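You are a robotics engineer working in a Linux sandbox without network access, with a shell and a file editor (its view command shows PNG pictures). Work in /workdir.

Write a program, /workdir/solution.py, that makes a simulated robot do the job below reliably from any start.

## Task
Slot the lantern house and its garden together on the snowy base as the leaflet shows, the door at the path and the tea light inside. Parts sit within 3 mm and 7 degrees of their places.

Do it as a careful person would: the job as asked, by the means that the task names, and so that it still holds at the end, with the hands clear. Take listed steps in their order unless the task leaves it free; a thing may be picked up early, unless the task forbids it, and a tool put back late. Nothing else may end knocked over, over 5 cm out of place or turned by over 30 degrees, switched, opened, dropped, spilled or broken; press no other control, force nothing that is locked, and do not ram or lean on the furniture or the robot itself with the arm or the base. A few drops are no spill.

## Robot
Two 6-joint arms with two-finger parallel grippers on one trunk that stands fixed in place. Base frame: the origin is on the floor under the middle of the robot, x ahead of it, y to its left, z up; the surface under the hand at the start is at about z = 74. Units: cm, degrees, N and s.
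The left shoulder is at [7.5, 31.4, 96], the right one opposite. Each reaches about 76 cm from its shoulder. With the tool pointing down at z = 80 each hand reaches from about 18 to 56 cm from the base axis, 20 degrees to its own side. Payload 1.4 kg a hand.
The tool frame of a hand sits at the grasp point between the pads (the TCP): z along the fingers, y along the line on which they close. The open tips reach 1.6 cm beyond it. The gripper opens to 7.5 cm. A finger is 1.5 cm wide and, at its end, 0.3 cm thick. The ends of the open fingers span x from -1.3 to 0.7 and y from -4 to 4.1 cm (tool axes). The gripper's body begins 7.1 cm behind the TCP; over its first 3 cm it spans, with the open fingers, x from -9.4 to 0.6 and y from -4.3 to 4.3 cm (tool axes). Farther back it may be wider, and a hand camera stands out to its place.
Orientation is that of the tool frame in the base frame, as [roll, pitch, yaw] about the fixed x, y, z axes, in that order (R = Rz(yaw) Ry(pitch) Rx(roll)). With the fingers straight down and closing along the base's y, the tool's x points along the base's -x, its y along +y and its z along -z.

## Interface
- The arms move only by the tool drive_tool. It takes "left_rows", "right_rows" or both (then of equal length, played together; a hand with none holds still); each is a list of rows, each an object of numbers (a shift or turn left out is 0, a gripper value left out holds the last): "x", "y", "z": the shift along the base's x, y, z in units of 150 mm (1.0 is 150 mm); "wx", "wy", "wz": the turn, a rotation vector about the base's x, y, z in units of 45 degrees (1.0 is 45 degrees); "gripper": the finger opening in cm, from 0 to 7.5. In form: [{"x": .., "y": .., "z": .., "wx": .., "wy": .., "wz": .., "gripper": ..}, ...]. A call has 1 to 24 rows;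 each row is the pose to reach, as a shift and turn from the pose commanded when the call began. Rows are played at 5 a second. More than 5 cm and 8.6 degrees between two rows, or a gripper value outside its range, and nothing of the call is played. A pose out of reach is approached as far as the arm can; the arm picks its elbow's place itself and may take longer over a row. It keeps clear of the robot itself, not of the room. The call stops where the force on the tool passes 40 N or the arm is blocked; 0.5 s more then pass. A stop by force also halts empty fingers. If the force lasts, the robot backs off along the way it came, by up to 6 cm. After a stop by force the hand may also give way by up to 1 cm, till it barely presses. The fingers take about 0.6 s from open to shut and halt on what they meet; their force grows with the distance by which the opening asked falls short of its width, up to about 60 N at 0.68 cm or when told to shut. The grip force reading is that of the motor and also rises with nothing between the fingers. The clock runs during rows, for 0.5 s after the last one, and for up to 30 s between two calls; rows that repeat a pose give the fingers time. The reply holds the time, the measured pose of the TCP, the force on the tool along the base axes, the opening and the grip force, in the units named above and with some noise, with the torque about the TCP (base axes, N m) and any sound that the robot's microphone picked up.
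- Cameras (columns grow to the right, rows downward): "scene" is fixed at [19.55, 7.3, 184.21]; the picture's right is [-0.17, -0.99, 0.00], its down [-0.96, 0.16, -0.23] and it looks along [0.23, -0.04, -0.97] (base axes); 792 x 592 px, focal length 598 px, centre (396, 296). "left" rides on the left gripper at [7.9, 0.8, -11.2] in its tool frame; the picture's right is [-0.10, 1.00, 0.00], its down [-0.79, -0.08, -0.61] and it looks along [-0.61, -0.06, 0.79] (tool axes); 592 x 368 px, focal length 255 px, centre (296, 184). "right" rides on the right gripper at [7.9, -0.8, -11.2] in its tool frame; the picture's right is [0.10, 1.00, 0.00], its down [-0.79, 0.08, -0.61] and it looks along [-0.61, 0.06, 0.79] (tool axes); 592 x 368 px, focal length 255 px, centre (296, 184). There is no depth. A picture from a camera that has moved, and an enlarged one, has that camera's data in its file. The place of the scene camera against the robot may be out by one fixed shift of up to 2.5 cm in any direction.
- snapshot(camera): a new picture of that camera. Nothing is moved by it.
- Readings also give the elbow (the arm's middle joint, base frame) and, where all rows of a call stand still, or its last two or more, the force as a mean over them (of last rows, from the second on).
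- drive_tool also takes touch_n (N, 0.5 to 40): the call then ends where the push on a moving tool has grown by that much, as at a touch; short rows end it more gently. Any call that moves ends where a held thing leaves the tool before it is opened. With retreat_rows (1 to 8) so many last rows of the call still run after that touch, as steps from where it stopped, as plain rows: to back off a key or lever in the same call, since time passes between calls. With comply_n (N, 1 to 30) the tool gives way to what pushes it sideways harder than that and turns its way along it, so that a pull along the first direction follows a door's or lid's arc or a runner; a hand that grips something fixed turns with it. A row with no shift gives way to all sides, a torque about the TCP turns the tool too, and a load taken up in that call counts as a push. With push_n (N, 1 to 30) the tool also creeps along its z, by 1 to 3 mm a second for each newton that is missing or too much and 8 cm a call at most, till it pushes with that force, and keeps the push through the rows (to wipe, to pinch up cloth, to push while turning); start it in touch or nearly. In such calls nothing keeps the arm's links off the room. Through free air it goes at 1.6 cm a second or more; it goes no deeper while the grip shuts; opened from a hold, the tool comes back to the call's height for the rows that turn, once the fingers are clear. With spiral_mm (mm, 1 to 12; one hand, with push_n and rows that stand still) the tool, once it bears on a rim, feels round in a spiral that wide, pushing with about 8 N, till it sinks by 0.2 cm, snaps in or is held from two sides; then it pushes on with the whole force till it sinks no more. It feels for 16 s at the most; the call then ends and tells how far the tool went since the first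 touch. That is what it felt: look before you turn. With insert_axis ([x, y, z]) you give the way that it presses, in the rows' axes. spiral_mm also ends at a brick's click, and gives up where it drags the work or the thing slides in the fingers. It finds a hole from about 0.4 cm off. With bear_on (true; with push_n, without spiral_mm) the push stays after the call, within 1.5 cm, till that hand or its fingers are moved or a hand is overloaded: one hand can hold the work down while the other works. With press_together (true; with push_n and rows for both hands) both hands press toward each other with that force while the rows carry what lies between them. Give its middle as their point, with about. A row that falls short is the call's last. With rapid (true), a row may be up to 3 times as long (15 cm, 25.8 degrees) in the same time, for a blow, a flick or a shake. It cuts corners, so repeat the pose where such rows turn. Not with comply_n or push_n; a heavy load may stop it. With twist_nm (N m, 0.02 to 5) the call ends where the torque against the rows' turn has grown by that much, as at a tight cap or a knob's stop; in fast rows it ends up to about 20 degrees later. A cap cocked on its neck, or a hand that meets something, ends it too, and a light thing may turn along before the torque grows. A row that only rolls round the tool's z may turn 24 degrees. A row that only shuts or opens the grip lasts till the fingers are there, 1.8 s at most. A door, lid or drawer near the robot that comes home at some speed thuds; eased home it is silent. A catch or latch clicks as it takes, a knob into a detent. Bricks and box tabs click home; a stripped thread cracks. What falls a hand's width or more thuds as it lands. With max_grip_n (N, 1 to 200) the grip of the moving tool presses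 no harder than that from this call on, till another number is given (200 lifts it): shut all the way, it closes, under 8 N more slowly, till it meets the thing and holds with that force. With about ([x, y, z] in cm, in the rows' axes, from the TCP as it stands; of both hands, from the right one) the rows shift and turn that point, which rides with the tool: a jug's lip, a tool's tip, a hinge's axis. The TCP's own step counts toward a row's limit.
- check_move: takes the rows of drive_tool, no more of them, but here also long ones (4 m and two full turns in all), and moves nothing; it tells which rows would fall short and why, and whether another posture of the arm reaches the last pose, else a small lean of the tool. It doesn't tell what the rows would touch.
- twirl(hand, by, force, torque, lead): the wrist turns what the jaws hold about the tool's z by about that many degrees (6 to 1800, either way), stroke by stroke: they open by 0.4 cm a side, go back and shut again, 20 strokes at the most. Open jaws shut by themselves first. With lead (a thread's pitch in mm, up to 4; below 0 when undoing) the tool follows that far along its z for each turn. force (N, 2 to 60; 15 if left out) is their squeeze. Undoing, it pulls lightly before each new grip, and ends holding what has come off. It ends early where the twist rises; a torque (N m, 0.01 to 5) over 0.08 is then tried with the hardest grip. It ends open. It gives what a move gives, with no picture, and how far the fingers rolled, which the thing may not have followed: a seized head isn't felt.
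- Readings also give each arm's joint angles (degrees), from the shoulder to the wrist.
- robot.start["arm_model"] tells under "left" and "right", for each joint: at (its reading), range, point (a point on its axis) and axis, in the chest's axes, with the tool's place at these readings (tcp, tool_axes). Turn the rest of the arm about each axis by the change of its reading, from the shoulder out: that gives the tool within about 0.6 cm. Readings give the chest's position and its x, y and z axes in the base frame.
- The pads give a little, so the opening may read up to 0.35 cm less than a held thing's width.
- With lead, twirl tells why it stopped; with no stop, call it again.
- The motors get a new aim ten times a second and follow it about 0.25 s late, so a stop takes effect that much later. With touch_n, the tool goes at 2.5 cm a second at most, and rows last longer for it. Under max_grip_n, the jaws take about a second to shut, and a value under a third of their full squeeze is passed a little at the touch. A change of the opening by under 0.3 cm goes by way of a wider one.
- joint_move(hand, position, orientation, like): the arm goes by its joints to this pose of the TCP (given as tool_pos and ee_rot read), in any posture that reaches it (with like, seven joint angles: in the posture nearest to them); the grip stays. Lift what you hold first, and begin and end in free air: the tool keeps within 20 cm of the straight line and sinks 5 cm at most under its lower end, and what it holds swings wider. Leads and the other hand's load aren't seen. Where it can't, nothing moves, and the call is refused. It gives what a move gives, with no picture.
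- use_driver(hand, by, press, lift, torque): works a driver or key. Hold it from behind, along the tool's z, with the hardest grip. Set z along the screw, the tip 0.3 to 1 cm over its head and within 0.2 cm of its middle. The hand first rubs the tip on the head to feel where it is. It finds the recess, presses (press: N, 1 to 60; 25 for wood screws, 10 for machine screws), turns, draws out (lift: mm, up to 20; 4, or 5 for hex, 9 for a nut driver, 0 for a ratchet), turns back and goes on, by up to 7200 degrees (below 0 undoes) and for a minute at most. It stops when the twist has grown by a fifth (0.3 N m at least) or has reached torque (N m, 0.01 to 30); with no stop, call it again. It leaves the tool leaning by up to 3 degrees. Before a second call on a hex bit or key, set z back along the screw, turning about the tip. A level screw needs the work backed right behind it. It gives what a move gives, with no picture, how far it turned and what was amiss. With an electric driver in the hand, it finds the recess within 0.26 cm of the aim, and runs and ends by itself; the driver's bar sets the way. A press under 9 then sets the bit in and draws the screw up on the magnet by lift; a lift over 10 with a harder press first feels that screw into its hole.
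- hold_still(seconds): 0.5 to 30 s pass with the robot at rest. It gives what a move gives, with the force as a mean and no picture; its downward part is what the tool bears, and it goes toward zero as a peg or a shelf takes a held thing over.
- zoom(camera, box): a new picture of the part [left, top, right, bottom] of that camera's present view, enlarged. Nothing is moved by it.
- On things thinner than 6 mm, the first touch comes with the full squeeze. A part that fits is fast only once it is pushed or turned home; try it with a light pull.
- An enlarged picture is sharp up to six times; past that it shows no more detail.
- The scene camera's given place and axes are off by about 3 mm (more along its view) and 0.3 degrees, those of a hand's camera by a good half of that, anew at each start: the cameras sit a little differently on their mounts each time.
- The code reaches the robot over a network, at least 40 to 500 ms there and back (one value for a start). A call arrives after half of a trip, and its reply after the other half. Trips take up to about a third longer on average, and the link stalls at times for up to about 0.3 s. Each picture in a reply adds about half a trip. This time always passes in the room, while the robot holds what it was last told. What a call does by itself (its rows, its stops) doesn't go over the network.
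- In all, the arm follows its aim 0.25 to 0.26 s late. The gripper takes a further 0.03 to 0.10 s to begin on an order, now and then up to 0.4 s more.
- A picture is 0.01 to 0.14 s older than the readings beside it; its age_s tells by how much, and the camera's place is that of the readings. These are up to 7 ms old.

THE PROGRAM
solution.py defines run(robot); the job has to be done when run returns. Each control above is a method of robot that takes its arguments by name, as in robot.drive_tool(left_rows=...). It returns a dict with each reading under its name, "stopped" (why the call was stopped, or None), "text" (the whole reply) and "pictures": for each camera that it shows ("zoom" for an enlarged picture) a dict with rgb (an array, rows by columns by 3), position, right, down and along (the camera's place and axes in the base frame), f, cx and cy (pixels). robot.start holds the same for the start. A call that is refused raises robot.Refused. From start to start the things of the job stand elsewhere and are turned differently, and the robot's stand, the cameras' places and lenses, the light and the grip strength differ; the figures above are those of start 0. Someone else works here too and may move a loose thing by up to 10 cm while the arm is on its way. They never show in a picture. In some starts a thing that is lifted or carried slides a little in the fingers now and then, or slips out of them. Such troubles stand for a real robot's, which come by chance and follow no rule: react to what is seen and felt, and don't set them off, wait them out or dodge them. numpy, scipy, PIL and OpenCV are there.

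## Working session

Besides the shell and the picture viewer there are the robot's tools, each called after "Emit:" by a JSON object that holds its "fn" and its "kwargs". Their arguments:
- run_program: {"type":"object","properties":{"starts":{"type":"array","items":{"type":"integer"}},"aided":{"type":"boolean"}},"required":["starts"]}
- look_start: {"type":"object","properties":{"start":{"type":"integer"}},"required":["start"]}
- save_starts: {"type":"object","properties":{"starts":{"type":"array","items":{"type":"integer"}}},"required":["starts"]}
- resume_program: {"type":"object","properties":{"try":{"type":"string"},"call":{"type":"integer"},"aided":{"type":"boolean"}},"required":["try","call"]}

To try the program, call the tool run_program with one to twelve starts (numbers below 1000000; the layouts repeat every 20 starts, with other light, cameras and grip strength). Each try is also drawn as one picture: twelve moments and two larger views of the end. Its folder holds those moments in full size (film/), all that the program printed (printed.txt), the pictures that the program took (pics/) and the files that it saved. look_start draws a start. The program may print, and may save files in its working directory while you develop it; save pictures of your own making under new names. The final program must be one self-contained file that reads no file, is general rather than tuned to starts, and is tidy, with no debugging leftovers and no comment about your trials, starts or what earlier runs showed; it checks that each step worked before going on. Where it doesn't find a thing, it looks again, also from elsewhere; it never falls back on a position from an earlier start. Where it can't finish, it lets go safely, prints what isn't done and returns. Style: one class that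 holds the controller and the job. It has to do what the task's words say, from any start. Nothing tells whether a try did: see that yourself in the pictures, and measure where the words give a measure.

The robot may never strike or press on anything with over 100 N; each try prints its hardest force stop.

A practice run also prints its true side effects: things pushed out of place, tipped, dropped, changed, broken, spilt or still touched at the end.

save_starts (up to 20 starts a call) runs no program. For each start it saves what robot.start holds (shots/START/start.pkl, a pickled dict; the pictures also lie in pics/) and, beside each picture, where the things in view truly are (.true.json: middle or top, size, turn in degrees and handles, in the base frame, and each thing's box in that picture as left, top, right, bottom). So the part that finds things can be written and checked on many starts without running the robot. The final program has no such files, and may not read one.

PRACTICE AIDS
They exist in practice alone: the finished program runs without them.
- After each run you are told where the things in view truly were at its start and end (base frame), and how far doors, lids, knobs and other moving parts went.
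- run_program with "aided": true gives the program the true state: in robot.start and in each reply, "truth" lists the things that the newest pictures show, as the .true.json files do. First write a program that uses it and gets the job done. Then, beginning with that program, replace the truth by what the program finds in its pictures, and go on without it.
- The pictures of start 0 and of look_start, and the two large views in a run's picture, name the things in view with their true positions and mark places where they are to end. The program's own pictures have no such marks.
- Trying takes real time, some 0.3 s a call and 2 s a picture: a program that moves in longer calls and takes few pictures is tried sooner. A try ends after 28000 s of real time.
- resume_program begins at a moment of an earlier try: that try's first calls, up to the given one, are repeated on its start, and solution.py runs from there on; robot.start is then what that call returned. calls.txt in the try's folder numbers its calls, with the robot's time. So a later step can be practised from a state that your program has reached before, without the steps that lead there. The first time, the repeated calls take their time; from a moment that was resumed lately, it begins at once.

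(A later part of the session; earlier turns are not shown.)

Emit:
{"fn": "run_program", "kwargs": {"starts": [15,7,22,44], "aided": true}}

```text
start 15: the program ran to its end; ended at 110 s after 139 calls; force stops 0; side effects: none; picture: runs/007_start15/film.png
truly, at the start (base frame, cm): snowy base middle [38.5, 7.0, 76.2], turned -90.0 degrees; battery tea light middle [51.9, 14.7, 76.6], turned 177.0 degrees; door wall middle [27.5, 28.5, 78.2], turned -90.0 degrees; window wall middle [33.0, 28.5, 78.2], turned -90.0 degrees; gable wall middle [30.5, -9.5, 79.5], turned 0.0 degrees; gable wall middle [30.5, -14.7, 79.5], turned 0.0 degrees; folded roof middle [42.5, -12.6, 78.3], turned -95.0 degrees; chimney middle [50.5, 8.7, 76.9], turned -32.0 degrees; tabbed tree half middle [38.5, 33.0, 78.8], turned -90.0 degrees; pointed tree half middle [28.5, -20.2, 79.0], turned 0.0 degrees; tabbed tree half middle [38.5, 24.5, 78.8], turned -90.0 degrees; pointed tree half middle [37.0, -20.2, 79.0], turned 0.0 degrees; picket fence middle [44.5, 32.5, 76.8], turned -90.0 degrees; snowman middle [44.5, 24.0, 78.1], turned -90.0 degrees; teal project board middle [39.5, 7.0, 74.9], turned -90.0 degrees
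truly, at the end (base frame, cm): snowy base middle [38.5, 7.0, 76.2], turned -90.0 degrees; battery tea light middle [51.9, 14.7, 76.6], turned 177.0 degrees; door wall middle [27.5, 28.5, 78.2], turned -90.0 degrees; window wall middle [33.0, 28.5, 78.2], turned -90.0 degrees; gable wall middle [30.5, -9.5, 79.5], turned 0.0 degrees; gable wall middle [30.5, -14.7, 79.5], turned 0.0 degrees; folded roof middle [42.5, -12.6, 78.3], turned -95.0 degrees; chimney middle [50.5, 8.7, 76.9], turned -32.0 degrees; tabbed tree half middle [38.5, 33.0, 78.8], turned -90.0 degrees; pointed tree half middle [28.5, -20.2, 79.0], turned 0.0 degrees; tabbed tree half middle [38.5, 24.5, 78.8], turned -90.0 degrees; pointed tree half middle [37.0, -20.2, 79.0], turned 0.0 degrees; picket fence middle [44.5, 32.5, 76.8], turned -90.0 degrees; snowman middle [44.5, 24.0, 78.1], turned -90.0 degrees
real 1797880253.052017 163.97831773757935

start 7: the program ran to its end; ended at 103 s after 139 calls; force stops 0; side effects: none; picture: runs/007_start7/film.png
truly, at the start (base frame, cm): snowy base middle [45.7, 12.8, 76.2], turned 96.0 degrees; battery tea light middle [51.3, 34.7, 76.6], turned 57.0 degrees; door wall middle [27.5, 33.5, 78.2], turned -90.0 degrees; window wall middle [33.0, 33.5, 78.2], turned -90.0 degrees; gable wall middle [30.5, -4.5, 79.5], turned 0.0 degrees; gable wall middle [30.5, -9.7, 79.5], turned 0.0 degrees; folded roof middle [31.6, -23.9, 77.9], turned -164.0 degrees; chimney middle [43.8, -26.7, 76.0], turned -129.0 degrees; tabbed tree half middle [38.5, 38.0, 78.8], turned -90.0 degrees; pointed tree half middle [28.5, -15.2, 79.0], turned 0.0 degrees; tabbed tree half middle [38.5, 29.5, 78.8], turned -90.0 degrees; pointed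 tree half middle [37.0, -15.2, 79.0], turned 0.0 degrees; picket fence middle [44.5, 37.5, 76.8], turned -90.0 degrees; snowman middle [44.5, 29.0, 78.1], turned -90.0 degrees; teal project board middle [39.5, 12.0, 74.9], turned -90.0 degrees
truly, at the end (base frame, cm): snowy base middle [45.7, 12.8, 76.2], turned 96.0 degrees; battery tea light middle [51.3, 34.7, 76.6], turned 57.0 degrees; door wall middle [27.5, 33.5, 78.2], turned -90.0 degrees; window wall middle [33.0, 33.5, 78.2], turned -90.0 degrees; gable wall middle [30.5, -4.5, 79.5], turned 0.0 degrees; gable wall middle [30.5, -9.7, 79.5], turned 0.0 degrees; folded roof middle [31.6, -23.9, 77.9], turned -164.0 degrees; chimney middle [43.8, -26.7, 76.0], turned -129.0 degrees; tabbed tree half middle [38.5, 38.0, 78.8], turned -90.0 degrees; pointed tree half middle [28.5, -15.2, 79.0], turned 0.0 degrees; tabbed tree half middle [38.5, 29.5, 78.8], turned -90.0 degrees; pointed tree half middle [37.0, -15.2, 79.0], turned 0.0 degrees; picket fence middle [44.5, 37.5, 76.8], turned -90.0 degrees; snowman middle [44.5, 29.0, 78.1], turned -90.0 degrees
real 1797880254.250119 164.33386635780334

start 22: the program ran to its end; ended at 113 s after 139 calls; force stops 0; side effects: none; picture: runs/007_start22/film.png
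truly, at the start (base frame, cm): snowy base middle [42.2, 1.9, 76.2], turned 46.0 degrees; battery tea light middle [49.6, 24.0, 76.6], turned -143.0 degrees; door wall middle [27.9, 23.8, 78.2], turned -89.0 degrees; window wall middle [33.4, 23.9, 78.2], turned -89.0 degrees; gable wall middle [31.4, -14.1, 79.5], turned 1.0 degrees; gable wall middle [31.5, -19.3, 79.5], turned 1.0 degrees; folded roof middle [50.1, -28.6, 77.9], turned -140.0 degrees; chimney middle [21.2, 0.0, 76.0], turned -116.0 degrees; tabbed tree half middle [38.8, 28.5, 78.8], turned -89.0 degrees; pointed tree half middle [29.6, -24.8, 79.0], turned 1.0 degrees; tabbed tree half middle [38.9, 20.0, 78.8], turned -89.0 degrees; pointed tree half middle [38.1, -24.7, 79.0], turned 1.0 degrees; picket fence middle [44.8, 28.1, 76.8], turned -89.0 degrees; snowman middle [44.9, 19.6, 78.1], turned -89.0 degrees; teal project board middle [40.2, 2.5, 74.9], turned -89.0 degrees; lantern house leaflet middle [69.3, 8.7, 87.3], turned -97.0 degrees
truly, at the end (base frame, cm): snowy base middle [42.2, 1.9, 76.2], turned 46.0 degrees; battery tea light middle [49.6, 24.0, 76.6], turned -143.0 degrees; door wall middle [27.9, 23.8, 78.2], turned -89.0 degrees; window wall middle [33.4, 23.9, 78.2], turned -89.0 degrees; gable wall middle [31.4, -14.1, 79.5], turned 1.0 degrees; gable wall middle [31.5, -19.3, 79.5], turned 1.0 degrees; folded roof middle [50.1, -28.6, 77.9], turned -140.0 degrees; chimney middle [21.2, 0.0, 76.0], turned -116.0 degrees; tabbed tree half middle [38.8, 28.5, 78.8], turned -89.0 degrees; pointed tree half middle [29.6, -24.8, 79.0], turned 1.0 degrees; tabbed tree half middle [38.9, 20.0, 78.8], turned -89.0 degrees; pointed tree half middle [38.1, -24.7, 79.0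], turned 1.0 degrees; picket fence middle [44.8, 28.1, 76.8], turned -89.0 degrees; snowman middle [44.9, 19.6, 78.1], turned -89.0 degrees
real 1797880255.7039194 177.35489225387573

start 44: the program ran to its end; ended at 106 s after 139 calls; force stops 0; side effects: none; picture: runs/007_start44/film.png
truly, at the start (base frame, cm): snowy base middle [43.5, 9.4, 76.2], turned 94.0 degrees; battery tea light middle [58.0, 12.1, 76.6], turned -76.0 degrees; door wall middle [36.2, 29.3, 78.2], turned -91.0 degrees; window wall middle [41.7, 29.2, 78.2], turned -91.0 degrees; gable wall middle [38.4, -8.8, 79.5], turned -1.0 degrees; gable wall middle [38.3, -14.0, 79.5], turned -1.0 degrees; folded roof middle [44.1, -28.6, 77.9], turned -128.0 degrees; chimney middle [58.6, 18.1, 76.9], turned -43.0 degrees; tabbed tree half middle [47.3, 33.5, 78.8], turned -91.0 degrees; pointed tree half middle [36.2, -19.4, 79.0], turned -1.0 degrees; tabbed tree half middle [47.1, 25.0, 78.8], turned -91.0 degrees; pointed tree half middle [44.7, -19.6, 79.0], turned -1.0 degrees; picket fence middle [53.3, 32.9, 76.8], turned -91.0 degrees; snowman middle [53.1, 24.4, 78.1], turned -91.0 degrees; teal project board middle [47.7, 7.5, 74.9], turned -91.0 degrees
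truly, at the end (base frame, cm): snowy base middle [43.5, 9.4, 76.2], turned 94.0 degrees; battery tea light middle [58.0, 12.1, 76.6], turned -76.0 degrees; door wall middle [36.2, 29.3, 78.2], turned -91.0 degrees; window wall middle [41.7, 29.2, 78.2], turned -91.0 degrees; gable wall middle [38.4, -8.8, 79.5], turned -1.0 degrees; gable wall middle [38.3, -14.0, 79.5], turned -1.0 degrees; folded roof middle [44.1, -28.6, 77.9], turned -128.0 degrees; chimney middle [58.6, 18.1, 76.9], turned -43.0 degrees; tabbed tree half middle [47.3, 33.5, 78.8], turned -91.0 degrees; pointed tree half middle [36.2, -19.4, 79.0], turned -1.0 degrees; tabbed tree half middle [47.1, 25.0, 78.8], turned -91.0 degrees; pointed tree half middle [44.7, -19.6, 79.0], turned -1.0 degrees; picket fence middle [53.3, 32.9, 76.8], turned -91.0 degrees; snowman middle [53.1, 24.4, 78.1], turned -91.0 degrees
real 1797880254.2992086 165.9730908870697
```

```bash
ls /workdir/runs
```

```text
002_start0
003_start16
004_start16
005_start16
006_start16
007_start15
007_start22
007_start44
007_start7
```

```bash
cd /workdir; ls; ls src dev runs; wc -l src/*.py dev/*.py; cat src/a_geometry.py
```

```text
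dev
mont.py
pics
runs
shots
show_truth.py
solution.py
src
start0
dev:
__pycache__
base0.py
outl.py
outl2.py
pv.py
vis.py

runs:
002_start0
003_start16
004_start16
005_start16
006_start16
007_start15
007_start22
007_start44
007_start7

src:
a_geometry.py
b_models.py
c_vision.py
  122 src/a_geometry.py
  213 src/b_models.py
  251 src/c_vision.py
   79 dev/base0.py
   31 dev/outl.py
   11 dev/outl2.py
   10 dev/pv.py
   34 dev/vis.py
  751 total
"""Builds the lantern house on its snowy base, step by step as the leaflet shows.

Every part has a solid model. The models are fitted to the edges in the pictures, which gives the
places of the parts and the true place of each hand; each grasp and insertion is aimed by that.
Units: cm and degrees. Poses are 4 x 4 matrices.
"""
from types import SimpleNamespace as Record

import cv2
import numpy as np
from scipy import ndimage
from scipy.spatial import ConvexHull
from scipy.spatial.transform import Rotation

# ---------------------------------------------------------------------------------------- poses

inv = np.linalg.inv
norm = np.linalg.norm


def shift(x=0.0, y=0.0, z=0.0):
    pose = np.zeros(np.broadcast(x, y, z).shape + (4, 4)) + np.eye(4)
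    pose[..., 0, 3], pose[..., 1, 3], pose[..., 2, 3] = x, y, z
    return pose


def turn(axis, degrees):
    i, j = {'x': (1, 2), 'y': (2, 0), 'z': (0, 1)}[axis]
    cos, sin = np.cos(np.radians(degrees)), np.sin(np.radians(degrees))
    pose = np.zeros(np.shape(degrees) + (4, 4)) + np.eye(4)
    pose[..., i, i], pose[..., i, j], pose[..., j, i], pose[..., j, j] = cos, -sin, sin, cos
    return pose


def planar(x, y, z, yaw):
    return shift(x, y, z) @ turn('z', yaw)


def from_vector(vector):
    """The pose of a shift and a rotation vector."""
    vector = np.asarray(vector, float)
    pose = shift(*vector[..., :3].T)
    pose[..., :3, :3] = Rotation.from_rotvec(vector[..., 3:], degrees=True).as_matrix()
    return pose


def to_vector(pose):
    rotation = Rotation.from_matrix(pose[..., :3, :3]).as_rotvec(degrees=True)
    return np.concatenate([pose[..., :3, 3], rotation], -1)


def apply(pose, points):
    return np.asarray(points, float) @ np.swapaxes(pose[..., :3, :3], -1, -2) + pose[..., None, :3, 3]


def yaw_of(pose):
    return np.degrees(np.arctan2(pose[..., 1, 0], pose[..., 0, 0]))


def tilt_of(pose):
    return np.degrees(np.arccos(np.clip(pose[..., 2, 2], -1, 1)))


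def wrap(degrees):
    return (degrees + 180) % 360 - 180


def apart(a, b):
    """Distance and angle between two poses."""
    vector = to_vector(inv(a) @ b)
    return norm(vector[..., :3], axis=-1), norm(vector[..., 3:], axis=-1)


# ------------------------------------------------------------------------------------- the arms

SIDE = {'left': 1, 'right': -1}
SHOULDER_X, SHOULDER_Y, SHOULDER_Z, SHOULDER_OUT = 6.0, 30.0, 96.0, 2.0
UPPER_ARM, FOREARM, WRIST, STRAIGHT_ELBOW = 26.4, 25.225, 7.4, 13.78
WRIST_TO_TCP = shift(4.4, 0, 16.63)
FINGERS_DOWN = turn('y', 180)
JOINT_LOW = np.array([-148, -88, 22, -88, 2, -118])
JOINT_HIGH = np.array([173, 118, 175, 88, 178, 118])


def forward(hand, joints):
    """Tool pose for joint angles (any leading shape)."""
    side = SIDE[hand]
    swing, shoulder, elbow, pitch, lean, roll = np.moveaxis(np.asarray(joints, float), -1, 0)
    return (shift(SHOULDER_X, side * SHOULDER_Y, SHOULDER_Z) @ turn('z', -side * swing) @ shift(SHOULDER_OUT)
            @ turn('y', shoulder) @ shift(z=UPPER_ARM) @ turn('y', elbow - STRAIGHT_ELBOW) @ shift(z=FOREARM)
            @ turn('y', pitch + STRAIGHT_ELBOW - 180) @ shift(z=-WRIST) @ turn('x', side * (lean - 90))
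            @ turn('z', side * roll) @ FINGERS_DOWN @ WRIST_TO_TCP)


def inverse(hand, pose):
    """Joint angles for tool poses; NaN where the arm is too short."""
    side = SIDE[hand]
    wrist = pose @ inv(WRIST_TO_TCP) @ FINGERS_DOWN
    x, y, z = np.moveaxis(wrist[..., :3, 3] - [SHOULDER_X, side * SHOULDER_Y, SHOULDER_Z], -1, 0)
    swing = np.degrees(np.arctan2(y, x))
    local = turn('z', -swing) @ wrist
    out = np.arctan2(-local[..., 0, 2], local[..., 2, 2])
    lean = np.degrees(np.arcsin(np.clip(-local[..., 1, 2], -1, 1)))
    roll = np.degrees(np.arctan2(local[..., 1, 0], local[..., 1, 1]))
    reach, rise = np.hypot(x, y) - SHOULDER_OUT - WRIST * np.sin(out), z + WRIST * np.cos(out)
    cos = (reach ** 2 + rise ** 2 - UPPER_ARM ** 2 - FOREARM ** 2) / (2 * UPPER_ARM * FOREARM)
    bend = np.arccos(np.where(abs(cos) < 1, cos, np.nan))
    shoulder = 90 - np.degrees(np.arctan2(rise, reach)
                               + np.arctan2(FOREARM * np.sin(bend), UPPER_ARM + FOREARM * np.cos(bend)))
    elbow = STRAIGHT_ELBOW + np.degrees(bend)
    return np.stack([-side * swing, shoulder, elbow, 180 - np.degrees(out) - shoulder - elbow,
                     90 + side * lean, side * roll], -1)


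def joint_margin(joints):
    return np.nan_to_num(np.minimum(joints - JOINT_LOW, JOINT_HIGH - joints), nan=-99).min(-1)


def hand_pose(x, y, z, heading=0.0, tilt=0.0):
    """A tool pose whose camera looks along the heading, with the fingers tilted that way."""
    return planar(x, y, z, heading) @ turn('y', -tilt) @ FINGERS_DOWN
```

```bash
cd /workdir; cat src/b_models.py
```

```text
# ----------------------------------------------------------------------------- models of things

TABLE_Z, BOARD_Z, BASE_HEIGHT, PLY = 74.0, 74.9, 2.2, 0.3
OAK, TEAL, GRID, WHITE = (205, 170, 120), (50, 110, 112), (85, 142, 142), (235, 232, 225)
SLOT, STONE, CREAM, WOOD = (70, 55, 40), (175, 165, 150), (232, 216, 170), (205, 162, 112)
RED, GREEN, BEIGE, BROWN = (180, 50, 48), (55, 110, 58), (205, 195, 152), (115, 72, 52)
TAN, BLACK, FLAME = (160, 112, 70), (50, 50, 50), (240, 160, 50)


def solid(points, colour, rim=None, decal=False):
    """A convex piece; the faces that don't look along y have the rim's colour."""
    points = np.asarray(points, float)
    hull = ConvexHull(points)
    _, first, face = np.unique(hull.equations.round(4) + 0.0, axis=0, return_index=True, return_inverse=True)
    planes, face = hull.equations[first], face.ravel()
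    edges = [np.delete(hull.simplices[i], k) for i, row in enumerate(hull.neighbors)
             for k, j in enumerate(row) if i < j and face[i] != face[j]]
    colours = np.where(abs(planes[:, 1:2]) > 0.99, colour, rim or colour)
    return Record(points=points[hull.vertices], planes=planes, edges=points[np.array(edges)],
                  colours=colours, decal=decal)


def prism(outline, axis, low, high, colour, rim=None, decal=False):
    points = [np.insert(np.asarray(outline, float), axis, level, axis=1) for level in (low, high)]
    return solid(np.vstack(points), colour, rim, decal)


def rectangle(left, right, low, high):
    return [(left, low), (right, low), (right, high), (left, high)]


def ellipse(x, y, rx, ry, count=16):
    angles = (np.arange(count) + 0.5) * 2 * np.pi / count
    grow = 2 / (1 + np.cos(np.pi / count))
    return np.c_[x + grow * rx * np.cos(angles), y + grow * ry * np.sin(angles)]


def mirrored(outline):
    return [(-x, z) for x, z in outline]


def symmetric(outline):
    return list(outline) + mirrored(outline)


def ply(outline, colour, rim=WOOD):
    return prism(outline, 1, -PLY / 2, PLY / 2, colour, rim)


def ply_pair(outline, colour):
    return [ply(outline, colour), ply(mirrored(outline), colour)]


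def tab(half, colour, rim=WOOD):
    return ply(symmetric([(half - 0.2, 0), (half, 0.25), (half, 1)]), colour, rim)


def frame(left, right, low, high, colour, width=0.15):
    """A painted border on both faces of a plate."""
    bars = [(left, left + width, low, high), (right - width, right, low, high),
            (left, right, low, low + width), (left, right, high - width, high)]
    return [prism(rectangle(*bar), 1, -PLY / 2 - 0.005, PLY / 2 + 0.005, colour, decal=True) for bar in bars]


def paint(outline, colour):
    return prism(outline, 2, -0.01, 0.003, colour, decal=True)


def shape(solids, spacing=0.6):
    """Pieces put together, with points along their edges for clearance checks."""
    edges = np.vstack([s.edges for s in solids])
    bodies = [s for s in solids if not s.decal]
    skin = np.vstack([np.linspace(a, b, int(norm(b - a) / spacing) + 2) for s in bodies for a, b in s.edges])
    skin = skin[np.unique(np.floor(skin / (spacing / 2)), axis=0, return_index=True)[1]]

    def packed(pieces):
        return np.vstack([s.planes for s in pieces]), np.cumsum([0] + [len(s.planes) for s in pieces[:-1]])

    corners = np.vstack([s.points for s in solids])
    return Record(edges=edges, drawn=packed(solids), body=packed(bodies), skin=skin,
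                  colours=np.vstack([s.colours for s in solids]), low=corners.min(0), high=corners.max(0),
                  corners=corners[ConvexHull(corners).vertices])


def wall_shape(windows):
    return shape([tab(2.4, RED), ply(rectangle(-4.8, 4.8, 1, 3.75), RED),
                  ply(symmetric([(3.42, 3.75), (3.42, 6.2), (3.22, 6.6)]), RED)]
                 + ply_pair([(3.78, 3.75), (4.8, 3.75), (4.8, 6.6), (3.98, 6.6), (3.78, 6.2)], RED)
                 + [bar for box in windows for bar in frame(*box, WHITE)])


def gable_shape():
    return shape([ply(symmetric([(4, 2.8), (4, 5.2), (0, 9.2)]), BEIGE),
                  ply(symmetric([(2.42, 0), (2.62, 0.4), (2.62, 2.8)]), BEIGE)]
                 + ply_pair([(3.18, 0), (4, 0), (4, 2.8), (2.98, 2.8), (2.98, 0.4)], BEIGE)
                 + frame(-0.82, 0.82, 2.0, 3.9, RED, 0.12))


def tabbed_tree_shape():
    return shape([tab(1.2, GREEN), ply(symmetric([(2.4, 1), (2.4, 1.3), (1.4, 3.4)]), GREEN),
                  ply(symmetric([(1.9, 3.4), (1.5, 4.35)]), GREEN)]
                 + ply_pair([(0.18, 4.35), (1.5, 4.35), (0.97, 5.6), (0.18, 5.6)], GREEN)
                 + ply_pair([(0.18, 5.6), (1.4, 5.6), (0.67, 7.8), (0.38, 7.8), (0.18, 7.4)], GREEN))


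def pointed_tree_shape():
    return shape(ply_pair([(0.38, 0), (2.4, 0), (2.4, 0.3), (1.4, 2.4), (0.18, 2.4), (0.18, 0.4)], GREEN)
                 + ply_pair([(0.18, 2.4), (1.9, 2.4), (1.48, 3.4), (0.18, 3.4)], GREEN)
                 + [ply(symmetric([(1.48, 3.4), (0.97, 4.6)]), GREEN), ply(symmetric([(1.4, 4.6), (0.67, 6.8)]), GREEN),
                    ply(symmetric([(0.67, 6.8), (0, 8.2)]), WHITE)])


def fence_shape():
    picket = np.array(symmetric([(0.34, 1), (0.34, 3.45), (0, 3.9)]))
    return shape([tab(2.2, TAN), ply(rectangle(-3.34, 3.34, 1, 1.35), TAN), ply(rectangle(-3.34, 3.34, 2.6, 3), TAN)]
                 + [ply(picket + (x, 0), TAN) for x in np.linspace(-3, 3, 6)])


def snowman_shape():
    return shape([tab(0.9, WHITE), ply(ellipse(0, 2.05, 1.5, 1.5, 20), WHITE), ply(ellipse(0, 4.15, 1.05, 1.05), WHITE),
                  ply(rectangle(-0.95, 0.95, 5, 5.25), BLACK), ply(rectangle(-0.6, 0.6, 5.25, 6.4), BLACK),
                  prism(symmetric([(0.75, 3.15), (0.7, 3.52)]), 1, -0.155, 0.155, RED, decal=True)])


def light_shape():
    flame = [(x, y, 2.45) for x, y in ellipse(0, 0, 0.38, 0.38, 8)] + [(0, 0, 3.4), (0, 0, 1.5)]
    return shape([prism(ellipse(0, 0, 1.8, 1.8, 24), 2, 0, 1.6, WHITE), solid(flame, FLAME)])


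ROOF_INSIDE, ROOF_RIDGE, ROOF_TOP, CHIMNEY_X = 4.6, 4.9, 6.9, 2.1


def roof_shape():
    """Its origin lies on the table when it stands on its eaves; x runs along the ridge."""
    half = (ROOF_RIDGE - ROOF_INSIDE) / 2
    solids = []
    for s in (1, -1):
        def snow(x, y, s=s):
            return [(x, s * y, ROOF_RIDGE - y + rise) for rise in (-0.01, 0.005)]

        solids.append(prism([(0, ROOF_INSIDE), (0, ROOF_RIDGE), (s * (ROOF_INSIDE + half), half), (s * ROOF_INSIDE, 0)],
                            0, -4.7, 4.7, BROWN))
        solids.append(solid(snow(-4.7, 0) + snow(4.7, 0) + snow(-4.7, 1.35) + snow(4.7, 1.35), WHITE, decal=True))
        for x in np.linspace(-4.7, 4.7, 7):
            left, right = max(x - 0.72, -4.7), min(x + 0.72, 4.7)
            solids.append(solid(snow(left, 1.35) + snow(right, 1.35) + snow(x, 2.2), WHITE, decal=True))
    for left, right in ((-4.3, 0.9), (3.1, 4.4)):
        solids.append(ply([(left, 4.7), (right, 4.7), (right, 6.3), (right - 0.5, 6.8), (left + 0.5, 6.8), (left, 6.3)],
                          WHITE, WHITE))
    return shape(solids)


def chimney_shape():
    legs = [prism([(s * 1.2, 0), (s * 1.2, 3.7), (0, 3.7), (0, 1.2)], 0, -1, 1, RED) for s in (1, -1)]
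    return shape(legs + [prism(rectangle(-1.1, 1.1, -1.3, 1.3), 2, 3.7, 4, WHITE)])


RING_Y = 2.5
SLOTS = {'door wall': (0, -0.3, 4.88), 'window wall': (0, 5.3, 4.88), 'left': (-8.3, 3.5, 2.48),
         'right': (8.3, -1.2, 2.48), 'snowman': (3, -5.6, 1.88), 'fence': (-5.2, -5.8, 4.48)}


def base_shape():
    """Its origin lies in the middle of its top; the path leads toward -y."""
    outer, inner = ellipse(0, RING_Y, 2.15, 2.15, 20), ellipse(0, RING_Y, 1.88, 1.88, 20)
    stones = [(0, -1.7), (-0.4, -3.1), (0.1, -4.5), (-0.3, -5.9), (0.1, -7.2)]
    return shape([prism(rectangle(-11, 11, -8, 8), 2, -BASE_HEIGHT, 0, WHITE)]
                 + [paint(rectangle(x - size / 2, x + size / 2, y - 0.32, y + 0.32), SLOT) for x, y, size in SLOTS.values()]
                 + [paint(ellipse(x, y, 0.64, 0.47, 10), STONE) for x, y in stones]
                 + [prism([outer[i - 1], outer[i], inner[i], inner[i - 1]], 2, 0, 0.5, CREAM) for i in range(20)], 1.0)


# Where each flat part stands on the board (x, y, yaw), and the length of its rack.
RACKS = {'door wall': (-12, 21.5, -90, 4.8), 'window wall': (-6.5, 21.5, -90, 4.8),
         'first gable': (-9, -16.5, 0, 4.0), 'second gable': (-9, -21.7, 0, 4.0),
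         'first tabbed half': (-1, 17.5, -90, 2.4), 'second tabbed half': (-1, 26, -90, 2.4),
         'first pointed half': (-2.5, -27.2, 0, 4.4), 'second pointed half': (-11, -27.2, 0, 4.4),
         'snowman': (5, 17, -90, 1.8), 'fence': (5, 25.5, -90, 4.4)}


def board_shape():
    """Its origin lies in the middle of its top; y runs along its length, to the robot's left."""
    solids = [prism(rectangle(-15, 15, -31, 31), 2, -0.1, 0, TEAL),
              prism(rectangle(-15, 15, -31, 31), 2, TABLE_Z - BOARD_Z, -0.1, TAN)]
    solids += [paint(rectangle(x - 0.05, x + 0.05, -30, 30), GRID) for x in range(-10, 11, 5)]
    solids += [paint(rectangle(-14, 14, y - 0.05, y + 0.05), GRID) for y in range(-25, 26, 5)]
    for x, y, yaw, length in RACKS.values():
        for s in (1, -1):
            outline = [(u, s * v, 0) for u, v in rectangle(-length / 2, length / 2, 0.2, 0.7)]
            solids.append(prism(apply(planar(x, y, 0, yaw), outline)[:, :2], 2, 0, 0.7, WOOD))
    return shape(solids, 5.0)


def leaflet_shape():
    """Its origin lies in the middle of its foot; it leans toward +x."""
    return shape([prism([(0, 0), (18.6, 26.3), (18.9, 26.1), (0.4, 0)], 1, -21, 21, WHITE)], 5.0)


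def finger_shape(side):
    """In the tool's axes, with the pad at y = 0."""
    def block(levels):
        return solid([(x, side * y, z) for z, front, back, thick in levels for x in (front, back) for y in (0, thick)], BLACK)

    return shape([block([(1.6, 0.5, -0.5, 0.15), (1.4, 0.62, -0.7, 0.25), (-2.0, 0.62, -3.7, 1.2)]),
                  block([(-2.0, 0.62, -3.7, 1.2), (-4.4, 0.62, -6.5, 2.3)]),
                  block([(-4.4, 0.62, -6.5, 2.3), (-5.3, 0.62, -10.0, 2.4), (-6.5, 0.62, -10.0, 2.4)])])


def hand_shape():
    return shape([prism(rectangle(-9.6, 0.7, -4.6, 4.6), 2, -9.3, -6.3, BLACK),
                  prism(ellipse(-4.4, 0, 3.0, 3.0, 8), 2, -20, -9.3, BLACK)], 1.2)
```

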